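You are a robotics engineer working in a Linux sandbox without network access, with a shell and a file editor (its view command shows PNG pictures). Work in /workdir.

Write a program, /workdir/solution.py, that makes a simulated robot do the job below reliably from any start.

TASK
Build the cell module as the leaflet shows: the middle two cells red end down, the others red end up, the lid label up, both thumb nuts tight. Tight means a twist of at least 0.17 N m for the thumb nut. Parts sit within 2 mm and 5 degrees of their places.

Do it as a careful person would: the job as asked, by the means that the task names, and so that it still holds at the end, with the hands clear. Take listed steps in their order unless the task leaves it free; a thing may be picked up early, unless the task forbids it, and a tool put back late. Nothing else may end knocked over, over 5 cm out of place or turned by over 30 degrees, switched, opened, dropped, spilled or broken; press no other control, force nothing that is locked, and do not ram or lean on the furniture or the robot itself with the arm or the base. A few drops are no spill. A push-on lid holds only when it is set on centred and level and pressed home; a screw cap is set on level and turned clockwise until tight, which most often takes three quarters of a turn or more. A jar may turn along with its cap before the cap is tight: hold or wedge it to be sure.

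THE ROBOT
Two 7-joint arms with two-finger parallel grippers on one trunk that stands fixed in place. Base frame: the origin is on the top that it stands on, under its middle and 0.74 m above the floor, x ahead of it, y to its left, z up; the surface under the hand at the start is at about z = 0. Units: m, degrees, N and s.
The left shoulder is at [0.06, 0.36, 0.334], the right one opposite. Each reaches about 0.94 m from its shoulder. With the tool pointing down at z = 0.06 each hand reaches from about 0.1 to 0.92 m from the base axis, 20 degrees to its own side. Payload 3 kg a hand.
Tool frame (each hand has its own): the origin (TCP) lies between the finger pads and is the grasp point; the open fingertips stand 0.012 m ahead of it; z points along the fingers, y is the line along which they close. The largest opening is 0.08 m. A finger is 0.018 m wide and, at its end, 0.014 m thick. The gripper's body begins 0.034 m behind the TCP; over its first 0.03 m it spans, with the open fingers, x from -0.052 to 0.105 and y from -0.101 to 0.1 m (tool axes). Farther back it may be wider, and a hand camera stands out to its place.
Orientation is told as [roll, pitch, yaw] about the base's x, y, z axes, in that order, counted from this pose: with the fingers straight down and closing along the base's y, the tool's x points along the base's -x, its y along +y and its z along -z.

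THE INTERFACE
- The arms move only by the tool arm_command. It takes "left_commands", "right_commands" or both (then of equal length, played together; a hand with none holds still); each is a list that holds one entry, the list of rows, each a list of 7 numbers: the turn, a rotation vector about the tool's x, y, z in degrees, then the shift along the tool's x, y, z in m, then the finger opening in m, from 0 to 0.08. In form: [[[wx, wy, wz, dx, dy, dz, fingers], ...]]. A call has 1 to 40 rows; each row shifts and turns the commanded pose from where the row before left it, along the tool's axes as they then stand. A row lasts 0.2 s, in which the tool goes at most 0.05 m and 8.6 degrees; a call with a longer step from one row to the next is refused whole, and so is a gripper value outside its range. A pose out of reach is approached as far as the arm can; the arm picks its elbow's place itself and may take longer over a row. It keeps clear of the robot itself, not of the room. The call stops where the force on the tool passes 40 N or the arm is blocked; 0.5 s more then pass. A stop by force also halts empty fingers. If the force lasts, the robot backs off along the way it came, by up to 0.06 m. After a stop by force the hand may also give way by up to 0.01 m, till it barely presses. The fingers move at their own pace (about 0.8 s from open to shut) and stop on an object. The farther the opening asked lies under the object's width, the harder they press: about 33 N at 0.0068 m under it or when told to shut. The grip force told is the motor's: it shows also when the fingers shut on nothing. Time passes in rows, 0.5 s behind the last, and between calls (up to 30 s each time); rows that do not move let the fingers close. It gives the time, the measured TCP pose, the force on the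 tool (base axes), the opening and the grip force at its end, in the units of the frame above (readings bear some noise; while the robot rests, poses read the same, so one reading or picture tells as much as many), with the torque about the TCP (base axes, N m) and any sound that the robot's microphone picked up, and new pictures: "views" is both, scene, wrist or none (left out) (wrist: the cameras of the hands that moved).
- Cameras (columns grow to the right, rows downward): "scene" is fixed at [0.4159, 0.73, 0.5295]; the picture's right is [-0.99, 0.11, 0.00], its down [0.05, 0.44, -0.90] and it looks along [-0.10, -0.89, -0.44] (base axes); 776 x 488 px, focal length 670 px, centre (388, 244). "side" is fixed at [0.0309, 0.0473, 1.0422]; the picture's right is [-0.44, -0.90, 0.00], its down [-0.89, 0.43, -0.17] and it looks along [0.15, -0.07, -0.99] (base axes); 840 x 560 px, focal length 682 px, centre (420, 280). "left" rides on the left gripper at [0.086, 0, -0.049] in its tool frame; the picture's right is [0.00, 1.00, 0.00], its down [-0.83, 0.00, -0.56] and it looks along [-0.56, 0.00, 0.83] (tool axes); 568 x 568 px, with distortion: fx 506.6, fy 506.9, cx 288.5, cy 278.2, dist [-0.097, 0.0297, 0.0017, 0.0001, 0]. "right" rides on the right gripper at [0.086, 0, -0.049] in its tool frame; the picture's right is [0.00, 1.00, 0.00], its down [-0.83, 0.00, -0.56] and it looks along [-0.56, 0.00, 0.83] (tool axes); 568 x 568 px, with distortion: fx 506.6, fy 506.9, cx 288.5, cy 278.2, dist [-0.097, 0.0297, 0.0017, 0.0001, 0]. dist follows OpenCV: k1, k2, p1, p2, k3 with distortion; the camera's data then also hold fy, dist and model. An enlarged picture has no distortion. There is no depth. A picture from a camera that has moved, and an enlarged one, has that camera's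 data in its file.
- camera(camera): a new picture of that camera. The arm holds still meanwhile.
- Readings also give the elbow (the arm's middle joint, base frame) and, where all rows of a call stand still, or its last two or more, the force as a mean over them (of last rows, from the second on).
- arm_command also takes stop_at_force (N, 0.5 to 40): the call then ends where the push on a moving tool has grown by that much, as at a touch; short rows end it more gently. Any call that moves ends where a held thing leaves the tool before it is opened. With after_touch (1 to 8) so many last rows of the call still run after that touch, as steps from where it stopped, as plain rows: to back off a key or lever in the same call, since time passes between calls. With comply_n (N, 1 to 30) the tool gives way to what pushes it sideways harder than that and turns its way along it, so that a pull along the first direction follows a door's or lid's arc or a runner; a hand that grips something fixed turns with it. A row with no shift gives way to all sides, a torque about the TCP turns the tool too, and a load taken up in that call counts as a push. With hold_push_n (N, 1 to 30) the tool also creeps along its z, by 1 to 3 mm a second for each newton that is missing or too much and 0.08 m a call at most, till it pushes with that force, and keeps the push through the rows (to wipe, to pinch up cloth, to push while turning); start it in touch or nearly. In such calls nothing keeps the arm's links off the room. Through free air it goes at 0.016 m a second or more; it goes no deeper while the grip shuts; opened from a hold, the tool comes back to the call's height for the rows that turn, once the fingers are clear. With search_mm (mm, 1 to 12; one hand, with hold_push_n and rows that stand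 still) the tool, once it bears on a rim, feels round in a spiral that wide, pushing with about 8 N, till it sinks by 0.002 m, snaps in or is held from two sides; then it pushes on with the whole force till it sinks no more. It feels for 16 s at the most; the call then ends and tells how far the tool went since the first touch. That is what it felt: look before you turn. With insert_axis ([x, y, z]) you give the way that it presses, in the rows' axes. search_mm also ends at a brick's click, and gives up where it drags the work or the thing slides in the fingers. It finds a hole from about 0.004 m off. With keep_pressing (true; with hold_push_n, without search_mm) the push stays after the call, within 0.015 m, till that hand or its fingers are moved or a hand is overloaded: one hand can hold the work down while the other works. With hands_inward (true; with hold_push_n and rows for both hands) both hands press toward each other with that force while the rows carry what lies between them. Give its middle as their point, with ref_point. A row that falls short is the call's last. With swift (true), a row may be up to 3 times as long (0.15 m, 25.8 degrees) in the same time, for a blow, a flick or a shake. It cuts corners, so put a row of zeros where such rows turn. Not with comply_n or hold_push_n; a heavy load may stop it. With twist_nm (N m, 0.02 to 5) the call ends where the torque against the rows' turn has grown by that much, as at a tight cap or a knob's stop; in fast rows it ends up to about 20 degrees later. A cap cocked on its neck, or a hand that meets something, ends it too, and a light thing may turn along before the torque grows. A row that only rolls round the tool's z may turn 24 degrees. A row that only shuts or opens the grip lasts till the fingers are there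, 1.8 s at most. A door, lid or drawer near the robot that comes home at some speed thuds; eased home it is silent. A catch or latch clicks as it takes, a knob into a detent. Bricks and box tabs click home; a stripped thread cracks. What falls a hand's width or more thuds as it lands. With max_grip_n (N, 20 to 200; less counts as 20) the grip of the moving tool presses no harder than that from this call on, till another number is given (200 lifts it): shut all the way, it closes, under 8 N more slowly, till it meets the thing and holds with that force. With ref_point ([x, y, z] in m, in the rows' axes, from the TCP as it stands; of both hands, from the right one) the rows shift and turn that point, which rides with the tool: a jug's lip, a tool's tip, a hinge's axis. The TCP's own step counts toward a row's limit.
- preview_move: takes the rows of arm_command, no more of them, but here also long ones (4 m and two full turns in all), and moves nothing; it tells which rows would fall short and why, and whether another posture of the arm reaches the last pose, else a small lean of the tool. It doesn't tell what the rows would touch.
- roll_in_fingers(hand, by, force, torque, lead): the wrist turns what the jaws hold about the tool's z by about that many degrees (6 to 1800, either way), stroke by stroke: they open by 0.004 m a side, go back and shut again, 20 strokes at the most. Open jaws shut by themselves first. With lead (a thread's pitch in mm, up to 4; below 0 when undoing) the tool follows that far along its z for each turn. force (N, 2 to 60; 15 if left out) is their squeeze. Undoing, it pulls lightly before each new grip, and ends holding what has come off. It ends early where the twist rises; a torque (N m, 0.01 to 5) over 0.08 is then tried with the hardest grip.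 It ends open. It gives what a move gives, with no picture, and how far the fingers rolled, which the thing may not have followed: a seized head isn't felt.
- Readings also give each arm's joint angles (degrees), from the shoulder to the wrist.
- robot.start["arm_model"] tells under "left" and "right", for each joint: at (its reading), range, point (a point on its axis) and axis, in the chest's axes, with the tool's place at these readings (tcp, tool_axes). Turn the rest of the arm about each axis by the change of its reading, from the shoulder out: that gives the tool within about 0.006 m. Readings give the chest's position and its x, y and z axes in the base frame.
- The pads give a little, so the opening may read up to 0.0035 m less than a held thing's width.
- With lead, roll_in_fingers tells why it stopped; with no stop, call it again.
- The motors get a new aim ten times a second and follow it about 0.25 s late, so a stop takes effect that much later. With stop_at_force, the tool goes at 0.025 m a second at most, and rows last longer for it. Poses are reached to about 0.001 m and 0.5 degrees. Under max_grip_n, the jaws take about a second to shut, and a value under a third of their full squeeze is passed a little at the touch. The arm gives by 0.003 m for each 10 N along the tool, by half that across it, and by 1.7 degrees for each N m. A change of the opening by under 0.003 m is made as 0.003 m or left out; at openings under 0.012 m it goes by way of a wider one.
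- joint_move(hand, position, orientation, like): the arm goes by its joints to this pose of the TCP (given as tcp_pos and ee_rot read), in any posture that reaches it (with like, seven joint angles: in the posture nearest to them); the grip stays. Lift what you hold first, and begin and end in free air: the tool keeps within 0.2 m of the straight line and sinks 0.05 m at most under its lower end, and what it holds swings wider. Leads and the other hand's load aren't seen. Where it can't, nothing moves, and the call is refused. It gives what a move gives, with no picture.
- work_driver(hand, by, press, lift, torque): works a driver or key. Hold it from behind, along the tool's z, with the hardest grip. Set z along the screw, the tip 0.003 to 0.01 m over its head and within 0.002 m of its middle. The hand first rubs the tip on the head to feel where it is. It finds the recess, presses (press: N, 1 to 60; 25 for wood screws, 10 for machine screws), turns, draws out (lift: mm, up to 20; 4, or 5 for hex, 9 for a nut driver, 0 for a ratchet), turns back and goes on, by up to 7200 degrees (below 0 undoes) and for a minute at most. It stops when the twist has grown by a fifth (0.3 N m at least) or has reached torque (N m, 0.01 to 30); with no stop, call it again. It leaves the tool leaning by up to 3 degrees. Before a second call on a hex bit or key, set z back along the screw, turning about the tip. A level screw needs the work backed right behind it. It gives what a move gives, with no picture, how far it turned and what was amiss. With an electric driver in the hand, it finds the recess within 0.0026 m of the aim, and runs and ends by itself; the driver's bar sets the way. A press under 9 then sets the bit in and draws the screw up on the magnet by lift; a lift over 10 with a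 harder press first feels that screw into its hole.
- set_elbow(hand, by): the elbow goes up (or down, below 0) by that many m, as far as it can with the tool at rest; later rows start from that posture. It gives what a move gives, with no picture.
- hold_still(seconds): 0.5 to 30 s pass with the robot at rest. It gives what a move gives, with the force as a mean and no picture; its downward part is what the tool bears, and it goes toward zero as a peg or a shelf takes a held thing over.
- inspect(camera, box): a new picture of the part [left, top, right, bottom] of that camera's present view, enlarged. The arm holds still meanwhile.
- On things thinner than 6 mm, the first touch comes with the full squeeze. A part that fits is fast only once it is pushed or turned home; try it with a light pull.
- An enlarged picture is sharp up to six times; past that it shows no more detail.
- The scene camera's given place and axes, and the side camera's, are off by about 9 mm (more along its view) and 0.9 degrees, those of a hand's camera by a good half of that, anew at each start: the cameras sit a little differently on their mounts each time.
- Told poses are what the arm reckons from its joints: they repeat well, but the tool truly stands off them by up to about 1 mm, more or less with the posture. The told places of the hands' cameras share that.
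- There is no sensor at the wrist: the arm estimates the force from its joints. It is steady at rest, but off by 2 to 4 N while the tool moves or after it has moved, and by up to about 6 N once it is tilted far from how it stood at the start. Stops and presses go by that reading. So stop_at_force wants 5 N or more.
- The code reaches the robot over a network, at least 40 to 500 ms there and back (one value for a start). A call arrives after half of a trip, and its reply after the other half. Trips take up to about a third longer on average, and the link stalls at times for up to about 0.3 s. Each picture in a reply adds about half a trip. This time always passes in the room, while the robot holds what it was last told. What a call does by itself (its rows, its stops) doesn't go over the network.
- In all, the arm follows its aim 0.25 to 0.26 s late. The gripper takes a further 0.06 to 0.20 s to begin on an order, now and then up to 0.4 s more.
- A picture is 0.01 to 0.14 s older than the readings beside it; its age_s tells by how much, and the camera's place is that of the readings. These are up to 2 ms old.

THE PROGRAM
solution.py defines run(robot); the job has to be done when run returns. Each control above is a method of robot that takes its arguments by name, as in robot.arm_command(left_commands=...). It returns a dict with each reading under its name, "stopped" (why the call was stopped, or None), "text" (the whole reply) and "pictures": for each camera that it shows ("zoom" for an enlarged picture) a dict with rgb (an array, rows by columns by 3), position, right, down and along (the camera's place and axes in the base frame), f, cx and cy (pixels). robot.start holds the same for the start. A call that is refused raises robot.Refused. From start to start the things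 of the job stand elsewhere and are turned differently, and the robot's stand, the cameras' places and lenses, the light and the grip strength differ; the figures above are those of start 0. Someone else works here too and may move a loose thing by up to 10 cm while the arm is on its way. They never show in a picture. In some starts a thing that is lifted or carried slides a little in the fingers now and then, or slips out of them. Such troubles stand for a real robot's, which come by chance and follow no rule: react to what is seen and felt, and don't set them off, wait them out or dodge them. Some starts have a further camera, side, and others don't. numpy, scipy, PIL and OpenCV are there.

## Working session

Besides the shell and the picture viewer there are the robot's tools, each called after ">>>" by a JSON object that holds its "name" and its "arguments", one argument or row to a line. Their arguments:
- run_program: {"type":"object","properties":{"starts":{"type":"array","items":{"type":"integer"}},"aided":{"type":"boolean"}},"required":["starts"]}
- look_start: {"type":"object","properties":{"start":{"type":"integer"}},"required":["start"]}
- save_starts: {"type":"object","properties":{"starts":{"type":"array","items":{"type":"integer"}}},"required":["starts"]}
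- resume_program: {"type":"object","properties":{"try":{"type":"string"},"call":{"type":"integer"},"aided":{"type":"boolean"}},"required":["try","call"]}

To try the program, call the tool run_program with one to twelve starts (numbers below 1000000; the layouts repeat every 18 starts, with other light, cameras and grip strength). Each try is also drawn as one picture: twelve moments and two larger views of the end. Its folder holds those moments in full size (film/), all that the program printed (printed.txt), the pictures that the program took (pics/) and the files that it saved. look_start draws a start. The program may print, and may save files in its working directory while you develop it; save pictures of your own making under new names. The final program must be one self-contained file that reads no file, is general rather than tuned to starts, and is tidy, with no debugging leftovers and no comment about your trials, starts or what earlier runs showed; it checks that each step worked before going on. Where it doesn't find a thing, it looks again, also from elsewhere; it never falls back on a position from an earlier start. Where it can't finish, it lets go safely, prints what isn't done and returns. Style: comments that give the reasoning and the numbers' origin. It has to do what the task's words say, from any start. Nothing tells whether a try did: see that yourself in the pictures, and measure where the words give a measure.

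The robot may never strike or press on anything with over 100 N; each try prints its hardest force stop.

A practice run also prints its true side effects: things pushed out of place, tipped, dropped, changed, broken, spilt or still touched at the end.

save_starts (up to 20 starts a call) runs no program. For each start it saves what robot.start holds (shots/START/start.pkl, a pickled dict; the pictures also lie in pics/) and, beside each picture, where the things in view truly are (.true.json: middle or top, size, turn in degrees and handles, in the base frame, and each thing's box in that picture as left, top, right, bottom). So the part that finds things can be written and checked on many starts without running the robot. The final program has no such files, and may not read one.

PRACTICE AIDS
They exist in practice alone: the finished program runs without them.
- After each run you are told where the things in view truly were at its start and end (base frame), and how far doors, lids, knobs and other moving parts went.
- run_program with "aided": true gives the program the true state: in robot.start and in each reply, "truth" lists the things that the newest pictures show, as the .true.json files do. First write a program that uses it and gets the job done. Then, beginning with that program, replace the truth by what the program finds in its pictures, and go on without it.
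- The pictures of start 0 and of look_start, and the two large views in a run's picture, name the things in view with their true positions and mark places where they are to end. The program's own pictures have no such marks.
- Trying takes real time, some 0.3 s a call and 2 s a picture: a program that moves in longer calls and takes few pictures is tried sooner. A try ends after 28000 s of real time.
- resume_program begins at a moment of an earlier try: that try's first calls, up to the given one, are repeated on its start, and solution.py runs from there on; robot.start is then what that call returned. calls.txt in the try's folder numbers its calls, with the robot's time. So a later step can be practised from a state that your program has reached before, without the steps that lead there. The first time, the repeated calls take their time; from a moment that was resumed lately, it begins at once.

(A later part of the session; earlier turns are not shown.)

```bash
cd /workdir && cat src/p4_scene.py src/p5_rig.py
```

```text
# ---------------------------------------------------------------- what lies where

LYING = turn(1, np.pi / 2)
# How each kind can rest on a surface: its axes, its origin's height, and the headings to try.
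RESTS = {"cell": [(np.eye(3), 0.035, [0]), (FLIP, 0.035, [0]), (LYING, 0.0105, range(0, 360, 15))],
         "nut": [(np.eye(3), 0, [0])],
         "plate": [(np.eye(3), 0, range(0, 180, 15))],
         "lid": [(np.eye(3), 0, range(0, 180, 15))],
         "case": [(np.eye(3), 0, range(0, 180, 15))]}
RESTING = np.array([0.005, 0.005, 0.0003, 1e-4, 1e-4, 5 * DEG])      # a resting thing only slides and spins
HOLE_FLOOR = 0.006       # cells in the block stand this much higher


def spun(thing, angle):
    return thing.at(pose(thing.place, turn(2, angle) @ thing.frame[:3, :3]))


def make_robot(arms):
    """The robot's fixed parts, which hide some of the table: the trunk's foot and the arms' columns."""
    kind = Kind("robot", GREY)
    kind.barrel(0, 0, 47, 0, 60, GREY)
    kind.body(-10, 0, 175, 65, 55, 97, GREY)
    for arm in arms.values():
        x, y, _ = arm.foot / MM
        kind.barrel(x, y, 75, 0, 330, GREY)
        kind.body(x - 75, y, 160, 190, 0, 90, GREY)
    return Thing(kind, np.eye(4))


class Room:
    """The table's open part, and what stands round it: leaflets and walls. Mapped in cells of 1 cm."""
    CORNER, CELLS, STEP = np.array([-0.3, -1.4, 0.0]), (130, 260, 50), 0.01

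    def __init__(self, views):
        x, y, z = (low + self.STEP * np.arange(count) for low, count in zip(self.CORNER, self.CELLS))
        points = np.stack(np.meshgrid(x, y, [0], indexing="ij"), -1)[:, :, 0]
        bare = np.zeros(points.shape[:2], np.uint8)
        for view in views:
            pixels = view.project(points)
            shown = view.shows(pixels) & ((points - view.eye) @ view.camera[:3, 2] > 0)
            u, v = pixels[shown].astype(int).T
            bare[shown] |= cv2.erode((view.colours == WOOD).astype(np.uint8), np.ones((5, 5)))[v, u]
        bare = cv2.morphologyEx(bare, cv2.MORPH_OPEN, np.ones((3, 3)))
        # No part hides a square of 15 cm, so what does is a leaflet, a wall or the table's end.
        hidden = cv2.morphologyEx(1 - bare, cv2.MORPH_OPEN, np.ones((15, 15)))
        self.open = cv2.dilate(hidden, np.ones((5, 5))) * (1 - bare) == 0
        # The leaflets are 0.265 high and lean away from the robot by 30 degrees; take 0.28 and 27.
        ahead = ~self.open & (x > 0.25)[:, None]
        height = np.minimum(0.28, np.cumsum(ahead, 0) * self.STEP / np.tan(27 * DEG)) * ahead
        height = cv2.dilate(height, np.ones((1, 5)))      # one that stands askew also leans sideways
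        self.field = distance_transform_edt(z >= height[..., None]) * self.STEP - 0.008

        def table_end(places, shown):
            """Where most rows of the map that reach farthest leave the table."""
            ends = np.where(shown, places, -np.inf).max(1)
            return np.median(ends[ends > ends.max() - 0.08])

        # A wall is taken to stand wherever the table ends, or is lost from sight, ahead and at the sides.
        self.solids = [self, box((table_end(x, bare.T), -3, -1), (3, 3, 3), 0.012),
                       box((-3, -3, -1), (3, -table_end(-y, bare), 3), 0.012),
                       box((-3, table_end(y, bare), -1), (3, 3, 3), 0.012)]
        self.points = points[cv2.erode(self.open.astype(np.uint8), np.ones((9, 9))) > 0]

    def is_open(self, point):
        i, j = np.round((point[:2] - self.CORNER[:2]) / self.STEP).astype(int)
        return 0 <= i < self.CELLS[0] and 0 <= j < self.CELLS[1] and self.open[i, j]

    def distance(self, points):
        return map_coordinates(self.field, ((points - self.CORNER) / self.STEP).T, order=1, mode="nearest")


class Scene:
    """The loose things, kept up to date from each new picture."""

    def __init__(self, arms, room):
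        self.robot, self.room, self.things, self.case_kind = make_robot(arms), room, [], CASE

    def all(self, name):
        return sorted((thing for thing in self.things if thing.kind.name == name), key=lambda thing: -thing.trust)

    def beside(self, thing, held=None):
        return [other for other in (self.robot, held, *self.things) if other is not None and other is not thing]

    def settled(self, thing):
        """An upright cell stands on the table, unless it is in the block."""
        if not is_upright_cell(thing):
            return thing
        in_block = any((np.abs(apply(inv(block.frame), thing.place[None])[0, :2]) < (0.07, 0.043)).all()
                       for block in self.all("block"))
        return thing.at(raised(thing.frame, 0.035 + HOLE_FLOOR * in_block - thing.place[2]))

    def home_in(self, view, thing, others, reach):
        """Closes in on a thing from a guess: by its colours first, by its edges last."""
        turns = thing.kind is not NUT and not is_upright_cell(thing)
        best = view.match(thing, others, reach)
        for angle in (8 * DEG, 4 * DEG, 2 * DEG):
            reach = max(reach / 3, 0.002)
            guess = self.settled(best.thing)
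            best = max((view.match(spun(guess, a), others, reach) for a in ((0, -angle, angle) if turns else (0,))),
                       key=lambda match: match.score)
        if best.score < 0.3:
            return best
        thing, support = refine([view], best.thing, others, RESTING)
        return replace(view.match(thing, others), support=support)

    def update(self, view, held=None):
        """Follows the known things that should show in this view, then looks for new ones."""
        for thing in sorted(self.things, key=lambda thing: np.linalg.norm(thing.place - view.eye)):
            others = self.beside(thing, held)
            if thing.kind is BLOCK or view.match(thing, others).seen < 0.6:
                continue
            found = self.home_in(view, thing, others, min(0.02, 0.004 + 2 * thing.error))
            if found.seen > 0.5 and believable(found):
                self.adopt(thing, found, view)
            elif view.match(thing, others).seen > 0.8:
                self.things.remove(thing)
        for kinds in ([self.case_kind, LID], [PLATE], [CELL], [NUT]):
            self.discover(view, kinds, held)
        self.follow_block(view, held)

    def adopt(self, thing, found, view):
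        # A place is good to about 1.5 % of the distance that it was seen from; of a part, to less.
        error = 0.015 * np.linalg.norm(thing.place - view.eye) / found.seen ** 2
        if error < 1.3 * thing.error or np.linalg.norm(found.thing.place - thing.place) > error + thing.error:
            thing.frame, thing.error = found.thing.frame, error
        thing.trust += found.score * found.support

    def discover(self, view, kinds, held):
        """Tries the kinds on each patch of their colour that no known thing accounts for."""
        left = cv2.medianBlur((view.colours == kinds[0].colour).astype(np.uint8), 3)[::2, ::2].copy()

        def strike(things):
            v, u = np.nonzero(left)
            if len(u):
                rays = view.rays(2 * np.c_[u, v])
                left[v, u] = np.isinf(view.depth(rays, things, 0.003)) & (rays[:, 2] < -0.2)

        strike([thing for thing in self.beside(None, held) if thing.kind is not BLOCK])
        width = cv2.distanceTransform(np.pad(left, 1), cv2.DIST_L2, 5)[1:-1, 1:-1]
        v, u = np.nonzero((width > 1.5) & (width == cv2.dilate(width, np.ones((9, 9)))))
        for k in np.argsort(-width[v, u]):
            pixel = 2 * np.array([u[k], v[k]])
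            spot = view.ground(pixel, 0.02)[0]
            half_width = 2 * width[v[k], u[k]] / view.scale(spot)
            if (not left[v[k], u[k]] or not 0.004 < half_width < 0.055 or view.scale(spot) < 650
                    or not self.room.is_open(spot)):
                continue
            cv2.circle(left, (int(u[k]), int(v[k])), int(2 * width[v[k], u[k]]), 0, -1)
            others, trials = self.beside(None, held), []
            for kind in kinds:
                for axes, height, headings in RESTS[kind.name]:
                    middle = height + kind.corners[:, 2].mean() * 0.5
                    place = (*view.ground(pixel, middle)[0, :2], height)
                    guesses = [Thing(kind, pose(place, turn(2, h * DEG) @ axes)) for h in headings]
                    rough = max((view.match(guess, others, 0.7 * kind.radius) for guess in guesses),
                                key=lambda match: match.score)
                    if rough.score > 0.35 and rough.on_table > 0.2:
                        trials.append(self.home_in(view, rough.thing, others, 0.01))
            best = max(trials, key=lambda match: match.score * match.support, default=None)
            if best and best.score > 0.62 and best.support > 0.3 and best.seen > 0.7 and best.on_table > 0.4:
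                self.adopt(best.thing, best, view)
                self.things.append(best.thing)
                strike([best.thing])

    def follow_block(self, view, held):
        """The block has the table's colour, so it is told by the cells in its holes and by its edges."""
        cells = [thing for thing in self.things if is_upright_cell(thing)]
        block = next(iter(self.all("block")), None)
        others, guesses = self.beside(block, held), [block] if block else []
        if len(cells) > 1:
            holes, places = np.c_[np.array(HOLES) * MM, np.zeros(6)], np.array([(*c.place[:2], 0) for c in cells])
            frames = np.array([pose(places[a], turn(2, np.arctan2(*(places[b] - places[a])[1::-1])))
                               @ inv(pose(p, turn(2, np.arctan2(*(q - p)[1::-1]))))
                               for a, b in itertools.combinations(range(len(cells)), 2)
                               for p, q in itertools.permutations(holes, 2)])
            misses = cdist(apply(frames, holes).reshape(-1, 3), places).reshape(len(frames), 6, -1).min(1)
            filled = np.maximum(0, 1 - (misses / 0.012) ** 2).sum(1)
            for k in np.argsort(-filled)[:12]:
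                if filled[k] > max(1.5, filled.max() - 0.5):
                    guesses.append(Thing(BLOCK, frames[k]))
        fits = [refine([view], guess, others, RESTING, reaches=(8, 5, 3, 2)) for guess in guesses
                if view.shows(view.project(guess.place), 20)]
        found, support = max(fits, key=lambda fit: fit[1], default=(None, 0))
        if support > 0.35:
            if not block:
                self.things.append(block := found)
            self.adopt(block, Match(found, 1, 1, 1, support), view)


def believable(match):
    return match.score > 0.5 and match.support > 0.2


# ---------------------------------------------------------------- driving the robot

class Setback(Exception):
    """A step did not work out; the caller looks again and decides anew."""


class Rig:
    """The robot's controls in terms of poses. Each hand's commanded pose is tracked in aim."""

    def __init__(self, robot):
        self.robot, self.now = robot, robot.start
        self.arms = {hand: Arm(hand, robot.start) for hand in HANDS}
        self.aim = {hand: self.tool(hand) for hand in HANDS}
        self.opening = dict.fromkeys(HANDS, 0.08)

    def tool(self, hand):
        axes = Rotation.from_euler("xyz", self.now[hand + "_ee_rot"], degrees=True).as_matrix()
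        return pose(self.now[hand + "_tcp_pos"], axes @ FINGERS_DOWN)

    def joints(self, hand):
        return self.arms[hand].joints(self.now[hand + "_joint angles"])

    def width(self, hand):
        return self.now[hand + "_opening"]

    def twist(self, hand):
        return self.now[hand + "_torque"][2]

    def rest(self):
        self.now = self.robot.hold_still(seconds=0.5)

    def picture(self, hand):
        self.rest()
        return self.robot.camera(camera=hand)["pictures"][hand]

    def rows(self, hand, goals, speed):
        """Rows that lead straight from one goal to the next; a row lasts 0.2 s."""
        out, at = [], self.aim[hand]
        for goal in goals:
            length, angle = apart(at, goal)
            count = int(max(1, np.ceil(length / (0.2 * speed)), np.ceil(angle / (8 * DEG))))
            twist = Rotation.from_matrix(at[:3, :3].T @ goal[:3, :3]).as_rotvec() / count
            shift, axes = (goal[:3, 3] - at[:3, 3]) / count, at[:3, :3]
            for _ in range(count):
                out.append([*twist / DEG, *axes.T @ shift, self.opening[hand]])
                axes = axes @ Rotation.from_rotvec(twist).as_matrix()
            at = goal
        return out

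    def send(self, hand, rows, goal, **options):
        """Plays rows that end at goal, and returns why they didn't get there, if they didn't."""
        rows = np.array(rows, float).tolist()
        for first in range(0, len(rows), 40):
            self.now = self.robot.arm_command(**{hand + "_commands": [rows[first:first + 40]]}, **options)
            if self.now["stopped"]:
                break
        length, angle = apart(self.tool(hand), goal)
        fault = self.now["stopped"] or ("it fell short" if length > 0.008 or angle > 4 * DEG else None)
        self.aim[hand] = self.tool(hand) if fault or "commanded pose is now" in self.now["text"] else goal
        return fault

    def glide(self, hand, *goals, speed=0.12, **options):
        return self.send(hand, self.rows(hand, goals, speed), goals[-1], **options)

    def roll(self, hand, angle, feed=0.0, **options):
        """Turns the tool about its z and feeds it along that; such rows may turn by 24 degrees."""
        count = int(np.ceil(abs(angle) / (22.6 * DEG)))
        rows = [[0, 0, angle / DEG / count, 0, 0, feed / count, self.opening[hand]]] * count
        return self.send(hand, rows, self.aim[hand] @ pose(UP * feed, turn(2, angle)), **options)

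    def grip(self, hand, opening):
        self.opening[hand] = opening
        self.send(hand, [[0] * 6 + [opening]], self.aim[hand])

    def swing(self, hand, path):
        """Moves by the joints through the postures of a path."""
        arm = self.arms[hand]
        for a, b in zip(path, path[1:]):
            # joint_move leaves the straight joint line if the tool strays or sags, so cut such moves up.
            for parts in range(1, 9):
                tcp = arm.frames(np.linspace(a, b, 8 * parts + 1))[-1][:, :3, 3]
                pieces = [tcp[8 * k:8 * k + 9] for k in range(parts)]
                if all(np.linalg.norm(p - np.linspace(p[0], p[-1], 9), axis=1).max() < 0.15
                       and p[:, 2].min() > min(p[0, 2], p[-1, 2]) - 0.035 for p in pieces):
                    break
            for q in np.linspace(a, b, parts + 1)[1:]:
                goal = arm.frames(q)[-1]
                angles = Rotation.from_matrix(goal[:3, :3] @ FINGERS_DOWN).as_euler("xyz", degrees=True)
                try:
                    reply = self.robot.joint_move(hand=hand, position=goal[:3, 3].tolist(),
                                                  orientation=angles.tolist(), like=arm.reading(q).tolist())
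                except self.robot.Refused as refusal:
                    raise Setback(f"a move was refused: {refusal}") from None
                self.now, self.aim[hand] = reply, goal
                if reply["stopped"]:
                    self.rest()
                    self.aim[hand] = self.tool(hand)
                    raise Setback(f"a move was stopped: {reply['stopped']}")
```

```bash
cd /workdir && cat src/p6_plan.py src/p7_job.py
```

```text
# ---------------------------------------------------------------- choosing grasps and postures

@dataclass(eq=False)
class Seat:
    """Where a part belongs in the case's frame, and how far above that it may be let go."""
    name: str
    kind: Kind
    frame: np.ndarray
    drops: tuple
    turned: float = 0.0      # of a nut: how far it has been screwed on


PITCH, THREAD = 0.001, 0.006      # a nut takes the thread 6 mm above the lid and sinks 1 mm a turn


def leaflet_seats():
    """The seats in the leaflet's order.

    A cell is let go 18 mm deep in its pocket, since the fingers must stay above its neighbours.
    """
    cells = [Seat(f"cell {k + 1}", CELL, pose(np.array([x, y, 38.5]) * MM, FLIP if x == 0 else np.eye(3)), (0.022, 0.03))
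             for k, (x, y) in enumerate(POCKETS)]
    slabs = [Seat(f"the {kind.name}", kind, pose(UP * z), (0.0,)) for kind, z in ((PLATE, 0.0735), (LID, 0.0815))]
    nuts = [Seat(f"nut {k + 1}", NUT, pose((x * MM, 0, 0.0935)), (THREAD,)) for k, x in enumerate(POST_X)]
    return cells + slabs + nuts


@dataclass
class Stand:
    """A way to work at one spot: tool poses from aloft down to the work, and both arms' postures."""
    hand: str
    tools: np.ndarray
    q: np.ndarray
    park: np.ndarray
    cost: float
    sweep: float = 0.0       # how far the tool can then turn clockwise

    @property
    def work(self):
        return self.tools[-1]


OTHER = dict(zip(HANDS, HANDS[::-1]))
# An idle arm folds up over its foot. If the other one has to reach round it, it stands up straight.
PARKS = np.array([[0, -30, 0, -100, 0, 70, 45]] + [[a, -3, 0, -35, 0, 90, 45] for a in (0, 45, -45, 90, -90)]) * DEG
# A lean of the tool costs accuracy, so it is used only where the upright tool doesn't fit.
LEANS = np.array([0, 10, -10, 20, -20, 30, 40, 50]) * DEG
SPINS = np.arange(0, 360, 15) * DEG


def open_for(kind, placing=False):
    """The opening that leaves a thing some room: less is needed to let go than to come down round it."""
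    return kind.width + (0.007 if placing else 0.016)


def spins(kind):
    return SPINS if kind.is_round else np.array([0, np.pi])


def grasps(thing, seat):
    """Groups of tool poses that take a thing, best first. The poses of a group all give the same hold."""
    kind, place = thing.kind, thing.place
    bottom = apply(thing.frame, kind.corners)[:, 2].min()

    def low_over(spot, yaws, lean):
        # The fingertips' lower corner stays 1.5 mm above what the thing lies on.
        height = bottom + 0.0015 + 0.012 * np.cos(lean) + 0.009 * abs(np.sin(lean))
        return [tool_pose((*spot(yaw)[:2], height), yaw, lean) for yaw in yaws]

    def along(by):
        return lambda yaw: place - by * turn(2, yaw)[:, 0]

    if is_upright_cell(thing):
        # Taken 7 mm under its top end, it can go deep into a pocket between other cells.
        for lean in LEANS:
            yield [tool_pose(place + UP * 0.028, yaw, lean) for yaw in SPINS]
    elif kind is CELL:
        # A lying cell is taken near the end that is to be on top, with the camera on that side.
        tail = -thing.frame[:3, 2] * seat.frame[2, 2]
        for lean in np.array([-20, -10, 0]) * DEG:
            yield low_over(along(0.024), [np.arctan2(tail[1], tail[0])], lean)
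    elif kind is NUT:
        for lean in LEANS:
            yield low_over(along(0), SPINS, lean)
    elif kind.name == "case":
        # Closing along its length, the pads bear the overhang's weight by pressure and not by friction.
        for lean, askew in itertools.product(LEANS, np.array([90, -90, 60, -60, 120, -120, 30, -30, 150, -150]) * DEG):
            yield [thing.frame @ pose(axes=turn(2, yaw)) @ tool_pose((0.049, 0, 0.074), askew, lean)
                   for yaw in (0, np.pi)]
    else:
        choices = itertools.product(np.array([0, 15, -15, 30, -30, 42, -42, 48, -48]) * MM, LEANS)
        for by, lean in sorted(choices, key=lambda c: abs(c[0] - 0.002) / 0.015 + abs(c[1]) / (10 * DEG)):
            yield low_over(along(by), heading(thing.frame) + spins(kind), lean)


def descent(tool, load):
    """Tool poses straight down to this one, from where hand and load clear all clutter by 1 cm."""
    shape = np.vstack([HAND_SPHERES, finger_spheres(0.08)])
    low = (apply(tool, shape[:, :3])[:, 2] - shape[:, 3]).min()
    rise = CLUTTER + 0.01 - min(low, apply(tool @ load.frame, load.kind.corners)[:, 2].min())
    return np.array([raised(tool, by) for by in np.linspace(max(rise, 0.02), 0, int(max(rise, 0) / 0.03) + 2)])


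def load_spheres(load):
    """Spheres that wrap a thing, in the frame that it is given in."""
    low, high = load.kind.corners[0], load.kind.corners[-1]
    counts = np.ceil((high - low) / 0.025).astype(int)
    cells = [np.linspace(a, b, 2 * n + 1)[1::2] for a, b, n in zip(low, high, counts)]
    centres = apply(load.frame, np.array(list(itertools.product(*cells))))
    return np.c_[centres, np.full(len(centres), 0.013)]


class Chooser:
    """Decides which hand does a step, and how. A load is a thing given in the tool's frame."""

    def __init__(self, rig, scene):
        self.rig, self.scene, self.barred = rig, scene, []

    def planner(self, hand, other_q):
        arms = self.rig.arms
        return Planner(arms[hand], arms[OTHER[hand]], other_q, self.scene.room.solids)

    def stand(self, hand, chains, opening, solids, sweep=0.0, hasty=False):
        """The best of some descents that the arm can make, or None. With hasty, any that will do."""
        rig, fingers, solids = self.rig, finger_spheres(opening), [table(), *solids]
        turns = pose(axes=turn(2, np.linspace(0, sweep, int(sweep / (15 * DEG)) + 1)[1:]))
        chains = [chain for chain in chains if not any(
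            hand == barred.hand and np.less(apart(chain[-1], barred.work), (0.01, 20 * DEG)).all() for barred in self.barred)]
        crowded = chains and np.linalg.norm((chains[0][-1, :3, 3] - rig.arms[OTHER[hand]].foot)[:2]) < 0.35
        for k, park in enumerate(PARKS if crowded else PARKS[:1]):
            planner, found = self.planner(hand, park), []
            for chain in chains:
                tools = np.concatenate([chain, chain[-1] @ turns])
                if planner.hand_gap(tools, fingers, solids).min() < 0:
                    continue
                posture = planner.posture(tools, fingers, solids, rig.joints(hand))
                if posture:
                    room = planner.hand_gap(tools, fingers, solids[1:]).min()
                    found.append(Stand(hand, chain, posture[1], park,
                                       posture[0] + 2 * max(0, 1 - room / 0.012) + 0.5 * (k > 0), sweep))
                    if hasty:
                        break
            if found:
                return min(found, key=lambda stand: stand.cost)
        return None

    def placing(self, hand, load, frame, solids, sweep=0.0, angles=None, hasty=False):
        """How a hand can bring its load down to a pose, turned in any way that comes to the same."""
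        angles = spins(load.kind) if angles is None else angles
        tools = [pose(frame[:3, 3], turn(2, angle) @ frame[:3, :3]) @ inv(load.frame) for angle in angles]
        return self.stand(hand, [descent(tool, load) for tool in tools], open_for(load.kind, True), solids, sweep, hasty)

    def seating(self, hand, load, seat, case, solids, hasty=False):
        """How a hand can bring its load to a seat. A nut needs an upright tool with room to turn."""
        sweeps = (0,)
        if load.kind is NUT:
            sweeps = np.array([270, 180, 120, 90] if load.frame[2, 2] < -np.cos(5 * DEG) else []) * DEG
        for drop, sweep in itertools.product(seat.drops, sweeps[::-1][:1] if hasty else sweeps):
            stand = self.placing(hand, load, raised(case.frame @ seat.frame, drop), solids, sweep, hasty=hasty)
            if stand:
                return stand
        return None

    def picking(self, hands, thing, seat, solids, onward, groups=None):
        """How to take a thing so that onward(hand, load) finds a way on. Gives the stand and the load."""
        for tools in itertools.islice(grasps(thing, seat), groups):
            load, found = thing.at(inv(tools[0]) @ thing.frame), []
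            for hand in hands:
                stand = self.stand(hand, [descent(tool, thing.at(inv(tool) @ thing.frame)) for tool in tools],
                                   open_for(thing.kind), solids)
                after = stand and onward(hand, load)
                if after:
                    found.append(replace(stand, cost=stand.cost + after.cost))
            if found:
                stand = min(found, key=lambda stand: stand.cost)
                return stand, thing.at(inv(stand.work) @ thing.frame)
        return None

    def direct(self, hands, thing, seat, case):
        """A pick from which the thing can go straight on to its seat.

        A slab is only seated if it is held near its middle and nearly upright: then both holes line up.
        """
        solids = [other for other in self.scene.things if other is not thing]
        return self.picking(hands, thing, seat, solids,
                            lambda hand, load: self.seating(hand, load, seat, case, solids, hasty=True),
                            groups=None if thing.kind is CELL else 1 if thing.kind is NUT else 9)

    def free_spots(self, kind, axes, height, near, solids):
        """Poses on the bare table with room round them, the roomiest near a point first."""
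        points = self.scene.room.points[::3]
        points = points[(np.linalg.norm(points - near, axis=1) < 0.4) & (points[:, 0] > 0.1)]
        yaws = (0,) if kind.is_round else np.arange(0, 180, 30) * DEG
        frames = np.concatenate([pose(points + UP * height, turn(2, yaw) @ axes) for yaw in yaws])
        shape = load_spheres(Thing(kind, np.eye(4)))
        room = least_gap([*solids, self.scene.robot, *self.scene.room.solids], apply(frames, shape[:, :3]), shape[:, 3])
        # The arms have the most freedom well clear of their own columns and of the trunk.
        columns = [arm.foot for arm in self.rig.arms.values()] + [np.zeros(3)]
        cramped = np.maximum(0, 0.28 - cdist(frames[:, :3, 3], columns).min(1))
        cost = 0.15 * np.linalg.norm(frames[:, :3, 3] - near, axis=1) - np.minimum(room, 0.05) + 0.5 * cramped
        chosen = []
        for k in np.argsort(cost):
            if room[k] > 0.012 and all(np.greater(apart(frames[k], f), (0.04, 40 * DEG)).any() for f in chosen):
                chosen.append(frames[k])
                yield frames[k]
                if len(chosen) == 12:
                    return

    def workable(self, hands, case, seats):
        """Whether each seat of a case that stands so can be served by some hand in its best hold."""
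        solids = [thing for thing in self.scene.things if thing.kind.name not in ("case", "cell")]
        for seat in seats:
            part = Thing(seat.kind, seat.frame)
            load = part.at(inv(next(grasps(part, seat))[0]) @ part.frame)
            if not any(self.seating(hand, load, seat, case, [case, *solids], hasty=True) for hand in hands):
                return False
        return True

    def viewpoint(self, hands, point, distance, yaws, leans=(0, 20 * DEG), upward=0.0):
        """A stand whose camera has a point at some distance, upward (an angle) of the picture's middle."""
        seen = apply(MOUNT, distance * np.array([[0, -np.sin(upward), np.cos(upward)]]))[0]
        for lean in leans:
            tools = [tool_pose(point, yaw, lean) @ pose(-seen) for yaw in yaws]
            found = [self.stand(hand, [tool[None] for tool in tools], 0.08, []) for hand in hands]
            if any(found):
                return min(filter(None, found), key=lambda stand: stand.cost)
        return None


# ---------------------------------------------------------------- the job

class GiveUp(Exception):
    """The job can't be finished."""


HELD = np.array([0.003, 0.0004, 0.002, 0.3 * DEG, 3 * DEG, 0.3 * DEG])      # pads leave a load only their plane
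SEATED = np.array([0.002, 0.002, 0.004, 1 * DEG, 1 * DEG, 2 * DEG])
TOUCH = 9      # N: a guarded move ends here, clear of the 2 to 4 N by which the force reading wanders


class Job:
    def __init__(self, robot):
        self.rig = Rig(robot)
        self.lenses = {hand: Lens(robot.start["pictures"][hand]) for hand in HANDS}
        self.scene = Scene(self.rig.arms, UnseenRoom(self.rig))
        self.choose = Chooser(self.rig, self.scene)
        self.seats, self.filled = leaflet_seats(), []
        self.hands = []                      # those whose camera is calibrated
        self.busy, self.load = "right", None
        self.last_seen = {}                  # for each kind, where to begin a search for it

    # ---- moving

    def travel(self, hand, q):
        rig = self.rig
        if np.abs(rig.joints(hand) - q).max() < 1.5 * DEG:
            return
        at_tool = finger_spheres(rig.width(hand))
        if self.load and hand == self.busy:
            at_tool = np.vstack([at_tool, load_spheres(self.load)])
        path = self.choose.planner(hand, rig.joints(OTHER[hand])).route(rig.joints(hand), q, at_tool)
        if not path:
            raise Setback("no free way was found")
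        rig.swing(hand, path)

    def go(self, stand):
        """Takes up a stand's first pose. One that turns out to be out of bounds isn't chosen again."""
        self.travel(OTHER[stand.hand], stand.park)
        try:
            self.travel(stand.hand, stand.q)
        except Setback:
            self.choose.barred.append(stand)
            raise

    def move(self, hand, *goals, **options):
        fault = self.rig.glide(hand, *goals, **options)
        if fault:
            raise Setback(f"a move was stopped: {fault}")

    def rise(self, hand):
        """Lifts a hand, and what it holds, straight up out of the clutter."""
        load = self.load if self.load and hand == self.busy else Thing(NUT, pose((0, 0, -0.02)))
        top = descent(self.rig.aim[hand], load)[0]
        if top[2, 3] - self.rig.aim[hand][2, 3] > 0.021:
            self.move(hand, top, speed=0.1)

    # ---- looking

    def snap(self, hand):
        picture = self.rig.picture(hand)
        return View(picture, self.rig.tool(hand), self.rig.width(hand), self.lenses[hand])

    def look(self, hand):
        view, held = self.snap(hand), None
        if self.load and hand == self.busy:
            self.check_hold()
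            held = self.see_load(view)
        self.scene.update(view, held)
        return view, held

    def check_hold(self):
        if abs(self.rig.width(self.busy) - self.load.kind.width) > 0.004:
            raise Setback(f"the {self.load.kind.name} is not in the fingers")

    def see_load(self, view):
        """Measures how the load sits in the fingers; it may have slid or swung between the pads."""
        def fit(guess):
            return refine([view], self.load.at(view.tool @ guess), [], HELD, (10, 6, 4, 3, 2), view.tool)

        held, support = fit(self.load.frame)
        if support < 0.5:
            slides = itertools.product((0, -0.004, 0.004), (0, 0.004, 0.008), np.array([0, -7, 7, -15, 15]) * DEG)
            held, support = max((fit(pose((x, 0, z), turn(1, tilt)) @ self.load.frame) for x, z, tilt in slides),
                                key=lambda found: found[1])
        if support > 0.25:
            self.load.frame = inv(view.tool) @ held.frame
        self.load.trust = support
        return self.load.at(view.tool @ self.load.frame)

    def observe(self, point, distance, yaws=SPINS[::2]):
        """Looks at a point, if some hand can. A slab in the fingers leaves only the picture's top free."""
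        hands = [self.busy] if self.load else self.hands
        upward = 20 * DEG if self.load and self.load.kind in (PLATE, LID) else 0
        stand = self.choose.viewpoint(hands, point, distance * (1.3 if upward else 1), yaws, upward=upward)
        if stand:
            self.go(stand)
            self.look(stand.hand)

    def find(self, name, fits=lambda thing: True):
        """The known things of a kind. If there are none, it looks round, from where one was last."""
        def known():
            return [thing for thing in self.scene.all(name) if fits(thing)]

        def spots():
            centre, points = self.last_seen.get(name, self.last_seen["case"]), self.scene.room.points
            points = points[np.linalg.norm(points - self.last_seen["case"], axis=1) < 0.6]
            yield centre
            for _ in range(2):
                visited = []
                for point in points[np.argsort(np.linalg.norm(points - centre, axis=1))]:
                    if all(np.linalg.norm(point - other) > 0.22 for other in visited):
                        visited.append(point)
                        yield point

        for spot in spots():
            if known():
                break
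            # Each look comes from another side, since things hide one another.
            self.observe(spot, 0.36, DICE.choice(SPINS) + SPINS[:12:2])
        if not known():
            raise GiveUp(f"no {name} was found")
        self.last_seen[name] = known()[0].place * (1, 1, 0)
        return known()

    def case(self):
        return self.find("case")[0]

    def see_case(self, view, held):
        """The case as this very view has it, even if only an end of it shows beside the load."""
        known = self.scene.all("case")
        if not known:
            raise Setback("the case is not where it was")
        case = known[0]
        others = self.scene.beside(case, held)
        if view.match(case, others).seen > 0.05:
            found, support = refine([view], case, others, RESTING, (10, 6, 4, 3, 2))
            if support < 0.3 or view.match(found, others).score < 0.5:
                self.scene.things.remove(case)
                raise Setback("the case is not where it was")
            case.frame = found.frame
        return case

    # ---- getting to know the table

    def survey(self):
        """Each hand looks all round from high up; then the cameras are calibrated and the map is drawn."""
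        rig, scene, views = self.rig, self.scene, []
        for hand in HANDS:
            self.move(hand, pose((-0.05, 0, max(0, 0.4 - rig.aim[hand][2, 3]))) @ rig.aim[hand])
        for hand, aside in (("right", 0.03), ("left", -0.16)):
            spot = tool_pose(rig.arms[hand].foot + (0.31, aside, 0.42), 0)
            stand = self.choose.stand(hand, [spot[None]], 0.08, [])
            if not stand:
                raise GiveUp("there is no room to look round")
            own = []
            for last in (140, 70, 0, -70, -140):      # a picture spans some 70 degrees of the table
                self.go(replace(stand, q=np.r_[stand.q[:6], last * DEG]))
                own.append(self.snap(hand))
            self.lenses[hand].balance(own)
            views += own
        scene.room, scene.things = Room(views), []
        for view in views:
            scene.update(view, only=[[CASE, LID], [PLATE]])
        self.hands, self.last_seen["case"] = list(HANDS), np.array([0.25, 0, 0])
        self.case()
        self.hands = []
        for hand in HANDS[::-1]:
            views += self.calibrate(hand)
        if not self.hands:
            raise Setback("no camera could be calibrated")
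        for view in views:
            view.aim()
        scene.room, scene.things = Room(views[:10]), []
        for view in views:
            if any(view.lens is self.lenses[hand] for hand in self.hands):
                scene.update(view)

    def calibrate(self, hand):
        """Fits a camera's mount to views of one large part from several sides, and gives those views."""
        scene = self.scene
        for target in scene.all("case")[:1] + scene.all("plate")[:1] + scene.all("lid")[:1]:
            middle, stands = apply(target.frame, target.kind.corners).mean(0), []
            for k, side in enumerate(np.arange(4) * np.pi / 2):
                stands.append(self.choose.viewpoint([hand], middle, (0.22, 0.28)[k % 2], side + SPINS[:3] - SPINS[1])
                              or self.choose.viewpoint([hand], middle, 0.34, side + SPINS[:5] - SPINS[2]))
            stands = sorted(filter(None, stands), key=lambda stand: stand.q[6])
            if len(stands) < 3:
                continue
            views, sightings, others = [], [], [scene.robot]
            for stand in stands:
                self.go(stand)
                view = self.snap(hand)
                # An uncalibrated camera misjudges the height too.
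                seen = scene.home_in(view, target, others, 0.03).thing
                seen, support = refine([view], seen, others, SEATED * 4, (12, 8, 5, 3, 2))
                if support > 0.35:
                    views.append(view)
                    sightings.append(seen)
            if len(views) > 2 and refine(views, target, others, RESTING * (3, 3, 1, 1, 1, 1), (2, 3, 2, 2),
                                         sightings=sightings)[1] > 0.5:
                self.hands.append(hand)
                return views
            self.lenses[hand].fix = np.zeros(6)
        return []

    # ---- picking and placing

    def pick(self, thing, stand, load):
        rig, hand = self.rig, stand.hand
        planned, self.busy = thing.frame, hand
        self.last_seen[thing.kind.name] = thing.place * (1, 1, 0)
        rig.grip(hand, open_for(thing.kind))
        self.go(stand)
        self.look(hand)
        if thing not in self.scene.things or np.linalg.norm(thing.place - planned[:3, 3]) > 0.012:
            raise Setback(f"the {thing.kind.name} is not where it was")
        tools = descent(thing.frame @ inv(load.frame), load)
        self.check_room(stand, tools, open_for(thing.kind), self.scene.beside(thing)[1:])
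        self.move(hand, tools[0])
        if rig.glide(hand, tools[-1], stop_at_force=TOUCH) and rig.tool(hand)[2, 3] > tools[-1][2, 3] + 0.003:
            self.choose.barred.append(stand)
            raise Setback(f"the fingers met something on the way to the {thing.kind.name}")
        self.load = thing.at(inv(tools[-1]) @ thing.frame @ np.eye(4))
        self.load.frame = inv(pose(rig.tool(hand)[:3, 3] * UP + tools[-1][:3, 3] * (1, 1, 0), tools[-1][:3, :3])) @ thing.frame
        self.scene.things.remove(thing)
        rig.grip(hand, 0)
        self.check_hold()
        self.rise(hand)
        self.check_hold()

    def check_room(self, stand, tools, opening, things):
        planner = self.choose.planner(stand.hand, stand.park)
        if planner.hand_gap(tools, finger_spheres(opening), things).min() < -0.002:
            raise Setback("a closer look shows too little room for the hand")

    def let_go(self):
        hand, kind, self.load = self.busy, self.load.kind, None
        self.rig.grip(hand, open_for(kind, True))
        self.rise(hand)

    def fetch(self, seat):
        """Takes a part for a seat: in a hold that can seat it, or else in one that can move it."""
        case, choose = self.case(), self.choose
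        parts = self.find(seat.kind.name, lambda thing: thing.frame[2, 2] * seat.frame[2, 2] > -0.5
                          and np.linalg.norm(thing.place - case.place) < 0.8)
        # Standing cells go before lying ones, and the part with the most room round it goes first.
        parts = sorted(parts, key=lambda thing: -round(abs(thing.frame[2, 2])))
        for part in parts:
            plan = choose.direct(self.hands, part, seat, case)
            if plan:
                return self.pick(part, *plan)
        for part in parts:
            solids = self.scene.beside(part)[1:]
            plan = choose.picking(self.hands, part, seat, solids, lambda hand, load: self.resting(hand, load, seat, part))
            if plan:
                return self.pick(part, *plan)
        if not choose.barred:
            raise GiveUp(f"no hand can take a part for {seat.name}")
        choose.barred.clear()

    def resting(self, hand, load, seat, gone=None):
        """A stand to put a load on the table so that it can be taken again in a better hold."""
        choose, kind, case = self.choose, load.kind, self.case()
        if kind is CELL and seat.frame[2, 2] < 0:
            return None      # a cell can't stand on its button
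        solids = self.scene.beside(gone)[1:]
        near = (gone.place if gone else self.rig.aim[hand][:3, 3]) * (1, 1, 0)
        for frame in choose.free_spots(kind, np.eye(3), -kind.corners[0, 2], near, solids):
            stand = choose.placing(hand, load, frame, solids)
            if stand and (choose.workable(self.hands, Thing(kind, frame, 0), self.seats[len(self.filled):])
                          if kind.name == "case" else choose.direct(self.hands, Thing(kind, frame), seat, case)):
                return stand
        return None
```

```bash
cd /workdir && cat dev/lib.py dev/t_reach.py dev/t_cal.py dev/t_det.py dev/show.py; ls runs; ls start0/pics
```

```text
import glob
exec(compile(''.join(open(f).read() for f in sorted(glob.glob('/workdir/src/p*.py'))),'ALL','exec'))
import pickle,json,sys,time
np.set_printoptions(precision=3,suppress=True,linewidth=200)
def start(k): return pickle.load(open(f'/workdir/shots/{k}/start.pkl','rb'))
def truth(k):
    out={}
    for f in glob.glob(f'/workdir/shots/{k}/pics/*.true.json'):
        d=json.load(open(f)); d=d if isinstance(d,list) else d.get('things',d.get('truth'))
        for t in d: out[(t['name'],tuple(t['centre']))]=t
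    return list(out.values())
def load(path):
    D=pickle.load(open(path,'rb')); L={}
    for d in D:
        if d['h'] not in L: L[d['h']]=Lens(d['pic'])
        d['v']=View(d['pic'],d['tool'],d['opening'],L[d['h']])
    return D,L
KINDS={'cell case':CASE,'battery cell':CELL,'thumb nut':NUT,'contact plate':PLATE,'module lid':LID,'cell block':BLOCK}
def true_thing(t):
    k=KINDS[t['name']]; c=np.array(t['centre'],float); R=turn(2,t['yaw']*DEG)
    if k is CELL: return Thing(k,pose(c,R@turn(0,t['tilt']*DEG)))
    c[2]=t['foot_top_z'][0]
    return Thing(k,pose(c,R))
def true_things(T): return [true_thing(t) for t in T if t['name'] in KINDS]
def mont(ims,cols=5,s=1.0,name='/workdir/v/m.png'):
    ims=[cv2.resize(np.ascontiguousarray(i),None,fx=s,fy=s,interpolation=cv2.INTER_AREA) for i in ims]
    while len(ims)%cols: ims.append(ims[0]*0)
    cv2.imwrite(name,np.vstack([np.hstack(ims[i:i+cols]) for i in range(0,len(ims),cols)])[:,:,::-1])
def draw(v,things,im=None,s=1,col=(255,255,0)):
    im=cv2.resize((255*(v.rgb/255.)**.7).astype(np.uint8),None,fx=s,fy=s) if im is None else im
    for t in things:
        own,_=t.outline(v.eye); P=apply(t.frame,own); w=P-v.eye
        ok=np.minimum(t.cast(v.eye,unit(w))[0]+.0025,v.depth(unit(w),[o for o in things if o is not t])+.001)>np.linalg.norm(w,axis=1)
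        for u in v.project(P[ok]): cv2.circle(im,tuple(np.round((u+.5)*s-.5).astype(int)),1 if s>1 else 0,col,-1)
    return im
PAL=np.array([(200,170,120),(150,90,160),(0,170,0),(255,0,0),(255,130,0),(255,255,0),(0,0,0),(220,220,255),(0,0,255)],np.uint8)
def balanced(path):
    D,L=load(path)
    for h in L: L[h].balance([d['v'] for d in D if d['h']==h and d['tag']=='pan'])
    return D,L
PAL=np.array([(200,170,120),(0,170,0),(255,0,0),(255,130,0),(255,255,0),(90,90,120),(0,0,255)],np.uint8)
def nm(t): return t.kind.name+('' if t.kind is not CELL else 'U' if t.frame[2,2]>.9 else 'D' if t.frame[2,2]<-.9 else 'L')
def nearest(t,TT):
    c=[o for o in TT if nm(o)==nm(t)]
    o=min(c,key=lambda o:np.linalg.norm(o.place-t.place),default=None)
    return (o,np.linalg.norm(o.place-t.place)) if o else (None,9)
exec(open('dev/lib.py').read())
WALL={0:-.62,1:-.62,2:-.62,3:-.62,4:-.67,5:-.62,6:-.58,7:-.75,8:-.62,9:-.66,10:-.53,11:-.62,12:-.68,13:-.65,14:-.62,15:-.62,16:-.63,17:-1.05}
def leaflet_solid(t):
    F=pose(t['centre'][:2]+[0],turn(2,(t['yaw']+90)*DEG))@pose((-.0965,0,0),turn(1,36*DEG))
    return box((0,-.21,0),(.12,.21,.328),.008,F)
def solids_of(t):
    F=pose(t['centre'],turn(2,t['yaw']*DEG)); n=t['name']
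    if n=='cell case': return [box((-.058,-.027,-.051),(.058,.027,-.0075),.002,F)]+[box((x,0,-.01),(x,0,.048),.007,F) for x in(-.049,.049)]
    if n=='battery cell' and t['size'][2]>.05: return [box((0,0,-.03),(0,0,.029),.0125,F)]
    return [box(-np.array(t['size'])/2,np.array(t['size'])/2,.002,F)]
def furn(k):
    T=truth(k)
    return [leaflet_solid([t for t in T if t['name']=='leaflet'][0]),box((.68,-3,-1),(3,3,3),.015),box((-3,-3,-1),(3,WALL[k],3),.015)]
def park(h): return np.array([0,-30,0,-100,0,70,45])*DEG
def parks(h): return [park(h)]+[np.array([a*(1 if h=='right' else -1),-3,0,-35,0,90,45])*DEG for a in(0,30,60,90,-30,-60)]
def line(work,top):
    n=int((top-work[2,3])/.04)+2
    return np.array([raised(work,d) for d in np.linspace(top-work[2,3],0,n)])
if __name__=='__main__':
  for k in range(18):
    s=start(k); T=truth(k); A={h:Arm(h,s) for h in HANDS}; t0=time.time(); out=[]
    PP={h:[Planner(A[h],A[o],q,furn(k)) for q in parks(o)] for h,o in(HANDS,HANDS[::-1])}
    for t in T:
        n=t['name']
        if n in('leaflet','cell block'): continue
        sol=[table()]+[x for u in T if u is not t and u['name']!='leaflet' for x in solids_of(u)]
        x,y,z=t['centre']; res=''
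        if n=='battery cell': yaws=np.arange(0,360,20); z=z+.028; o=.04; pts=[(x,y,z)]
        elif n=='thumb nut': yaws=np.arange(0,360,20); z=.0135; o=.045; pts=[(x,y,z)]
        elif n=='cell case': yaws=t['yaw']+np.array([0,180]); o=.03; pts=[(x+d*np.cos(t['yaw']*DEG),y+d*np.sin(t['yaw']*DEG),.088) for d in(-.049,.049)]
        else: yaws=t['yaw']+np.array([0,180]); o=.075; pts=[(x,y,.0135)]
        if n in('contact plate','module lid'): pts=[(x+d*np.cos(t['yaw']*DEG),y+d*np.sin(t['yaw']*DEG),.0135) for d in(0,-.02,.02,-.035,.035)]; o=.068
        def test(P,p,lean):
            F=finger_spheres(o)
            for yw in yaws:
                W=tool_pose(np.add(p,(0,0,abs(lean)*.0001)),yw*DEG,lean*DEG); L=line(W,.19 if n in('battery cell','cell case') else .14)
                if P.hand_gap(L,F,sol).min()>=0 and P.posture(L,F,sol,park(h)) is not None: return True
        for h in HANDS:
            got='--'
            for lean,ip in itertools.product((0,10,-10,20,-20,30,40,50,60),range(7)):
                if z<.03 and abs(lean)>25: break
                P=PP[h][ip]
                if n=='cell case': ok=all(test(P,p,lean) for p in pts); j=0
                else: j=next((j for j,p in enumerate(pts) if test(P,p,lean)),None); ok=j is not None
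                if ok: got=str(lean)+('p%d'%ip if ip else '')+('o%d'%j if j else ''); break
            res+=h[0].upper()+got
        if res=='L0R0': continue
        out.append('%s(%d,%d)%s'%({'battery cell':'c','thumb nut':'n','cell case':'CASE','contact plate':'P','module lid':'LID'}[n],x*100,y*100,res))
    print(k,' '.join(sorted(out)),'%.0fs'%(time.time()-t0),flush=True)
exec(open('/workdir/dev/lib.py').read())
FLAT=np.array([.01,.01,.0005,1e-4,1e-4,.1])
out={}
for k in (0,7,8,10,17):
    D,L=load(f'runs/009_start{k}/data.pkl'); TT=true_things(truth(k)); case=[t for t in TT if t.kind is CASE][0]; oth=[t for t in TT if t is not case]
    for h in HANDS:
        vs=[d['v'] for d in D if d['h']==h and d['tag']=='case']
        if len(vs)<2: print(k,h,len(vs)); continue
        t0=time.time(); c,s=refine(vs,case,oth,FLAT*[.2,.2,1,1,1,.2],reaches=(24,16,12,8,5,3,2,2),calibrate=True)
        print(k,h,len(vs),'sup %.2f'%s,(c.place-case.place)*1e3,L[h].fix[:3]*1e3,L[h].fix[3:]/DEG,'%.1fs'%(time.time()-t0))
        out[k,h]=L[h].fix
pickle.dump(out,open('dev/fix.pkl','wb'))
exec(open('/workdir/dev/lib.py').read())
FIX=pickle.load(open('dev/fix.pkl','rb')); rows=[]
for k in eval(sys.argv[1]):
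    D,L=balanced(f'runs/009_start{k}/data.pkl'); s=start(k); arms={h:Arm(h,s) for h in HANDS}; TT=true_things(truth(k))
    for h in L: L[h].fix=FIX.get((k,h),np.zeros(6))
    sc=Scene(arms,Room([d["v"] for d in D[:10]])); t0=time.time(); LOG.clear()
    for i,d in enumerate(D):
        d['v'].aim(); old=list(sc.things); sc.update(d['v'])
        gone=[nm(t)+'%.0f'%(nearest(t,TT)[1]*1e3) for t in old if t not in sc.things]
        if gone: print('  view',i,'dropped',gone)
        if i in(9,len(D)-1): print(k,i,'%.1fs'%(time.time()-t0),' '.join(sorted('%s:%.1f'%(nm(t),nearest(t,TT)[1]*1e3) for t in sc.things)))
    for v,m in LOG: rows.append((nm(m.thing),nearest(m.thing,TT)[1]<.012,round(m.score,2),round(m.support,2),round(m.seen,2),round(m.on_table,2),k,[d['v'] for d in D].index(v)))
for n in sorted({r[0] for r in rows}):
    for ok in(True,False):
        r=sorted([r[2:] for r in rows if r[0]==n and r[1]==ok and (r[4]>.7 and r[5]>.4 or n=='block')],key=lambda r:max(r[0],.01)*r[1]*(1 if ok else -1))
        print(n,ok,len(r),[tuple(map(float,x[:2]))+x[4:] for x in r[:4]])
exec(open('/workdir/dev/lib.py').read())
D,L=load(sys.argv[1]); idx=eval(sys.argv[2]); mont([D[i]['v'].rgb for i in idx],int(sys.argv[3]),float(sys.argv[4]))
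print([(i,D[i]['tag'],D[i]['h']) for i in idx])
002_start0
003_start3
004_start3
005_start3
006_start3
007_start3
008_start11
009_start0
009_start1
009_start10
009_start17
009_start7
009_start8
000_left.json
000_left.png
000_right.json
000_right.png
000_scene.json
000_scene.png
000_side.json
000_side.png
```

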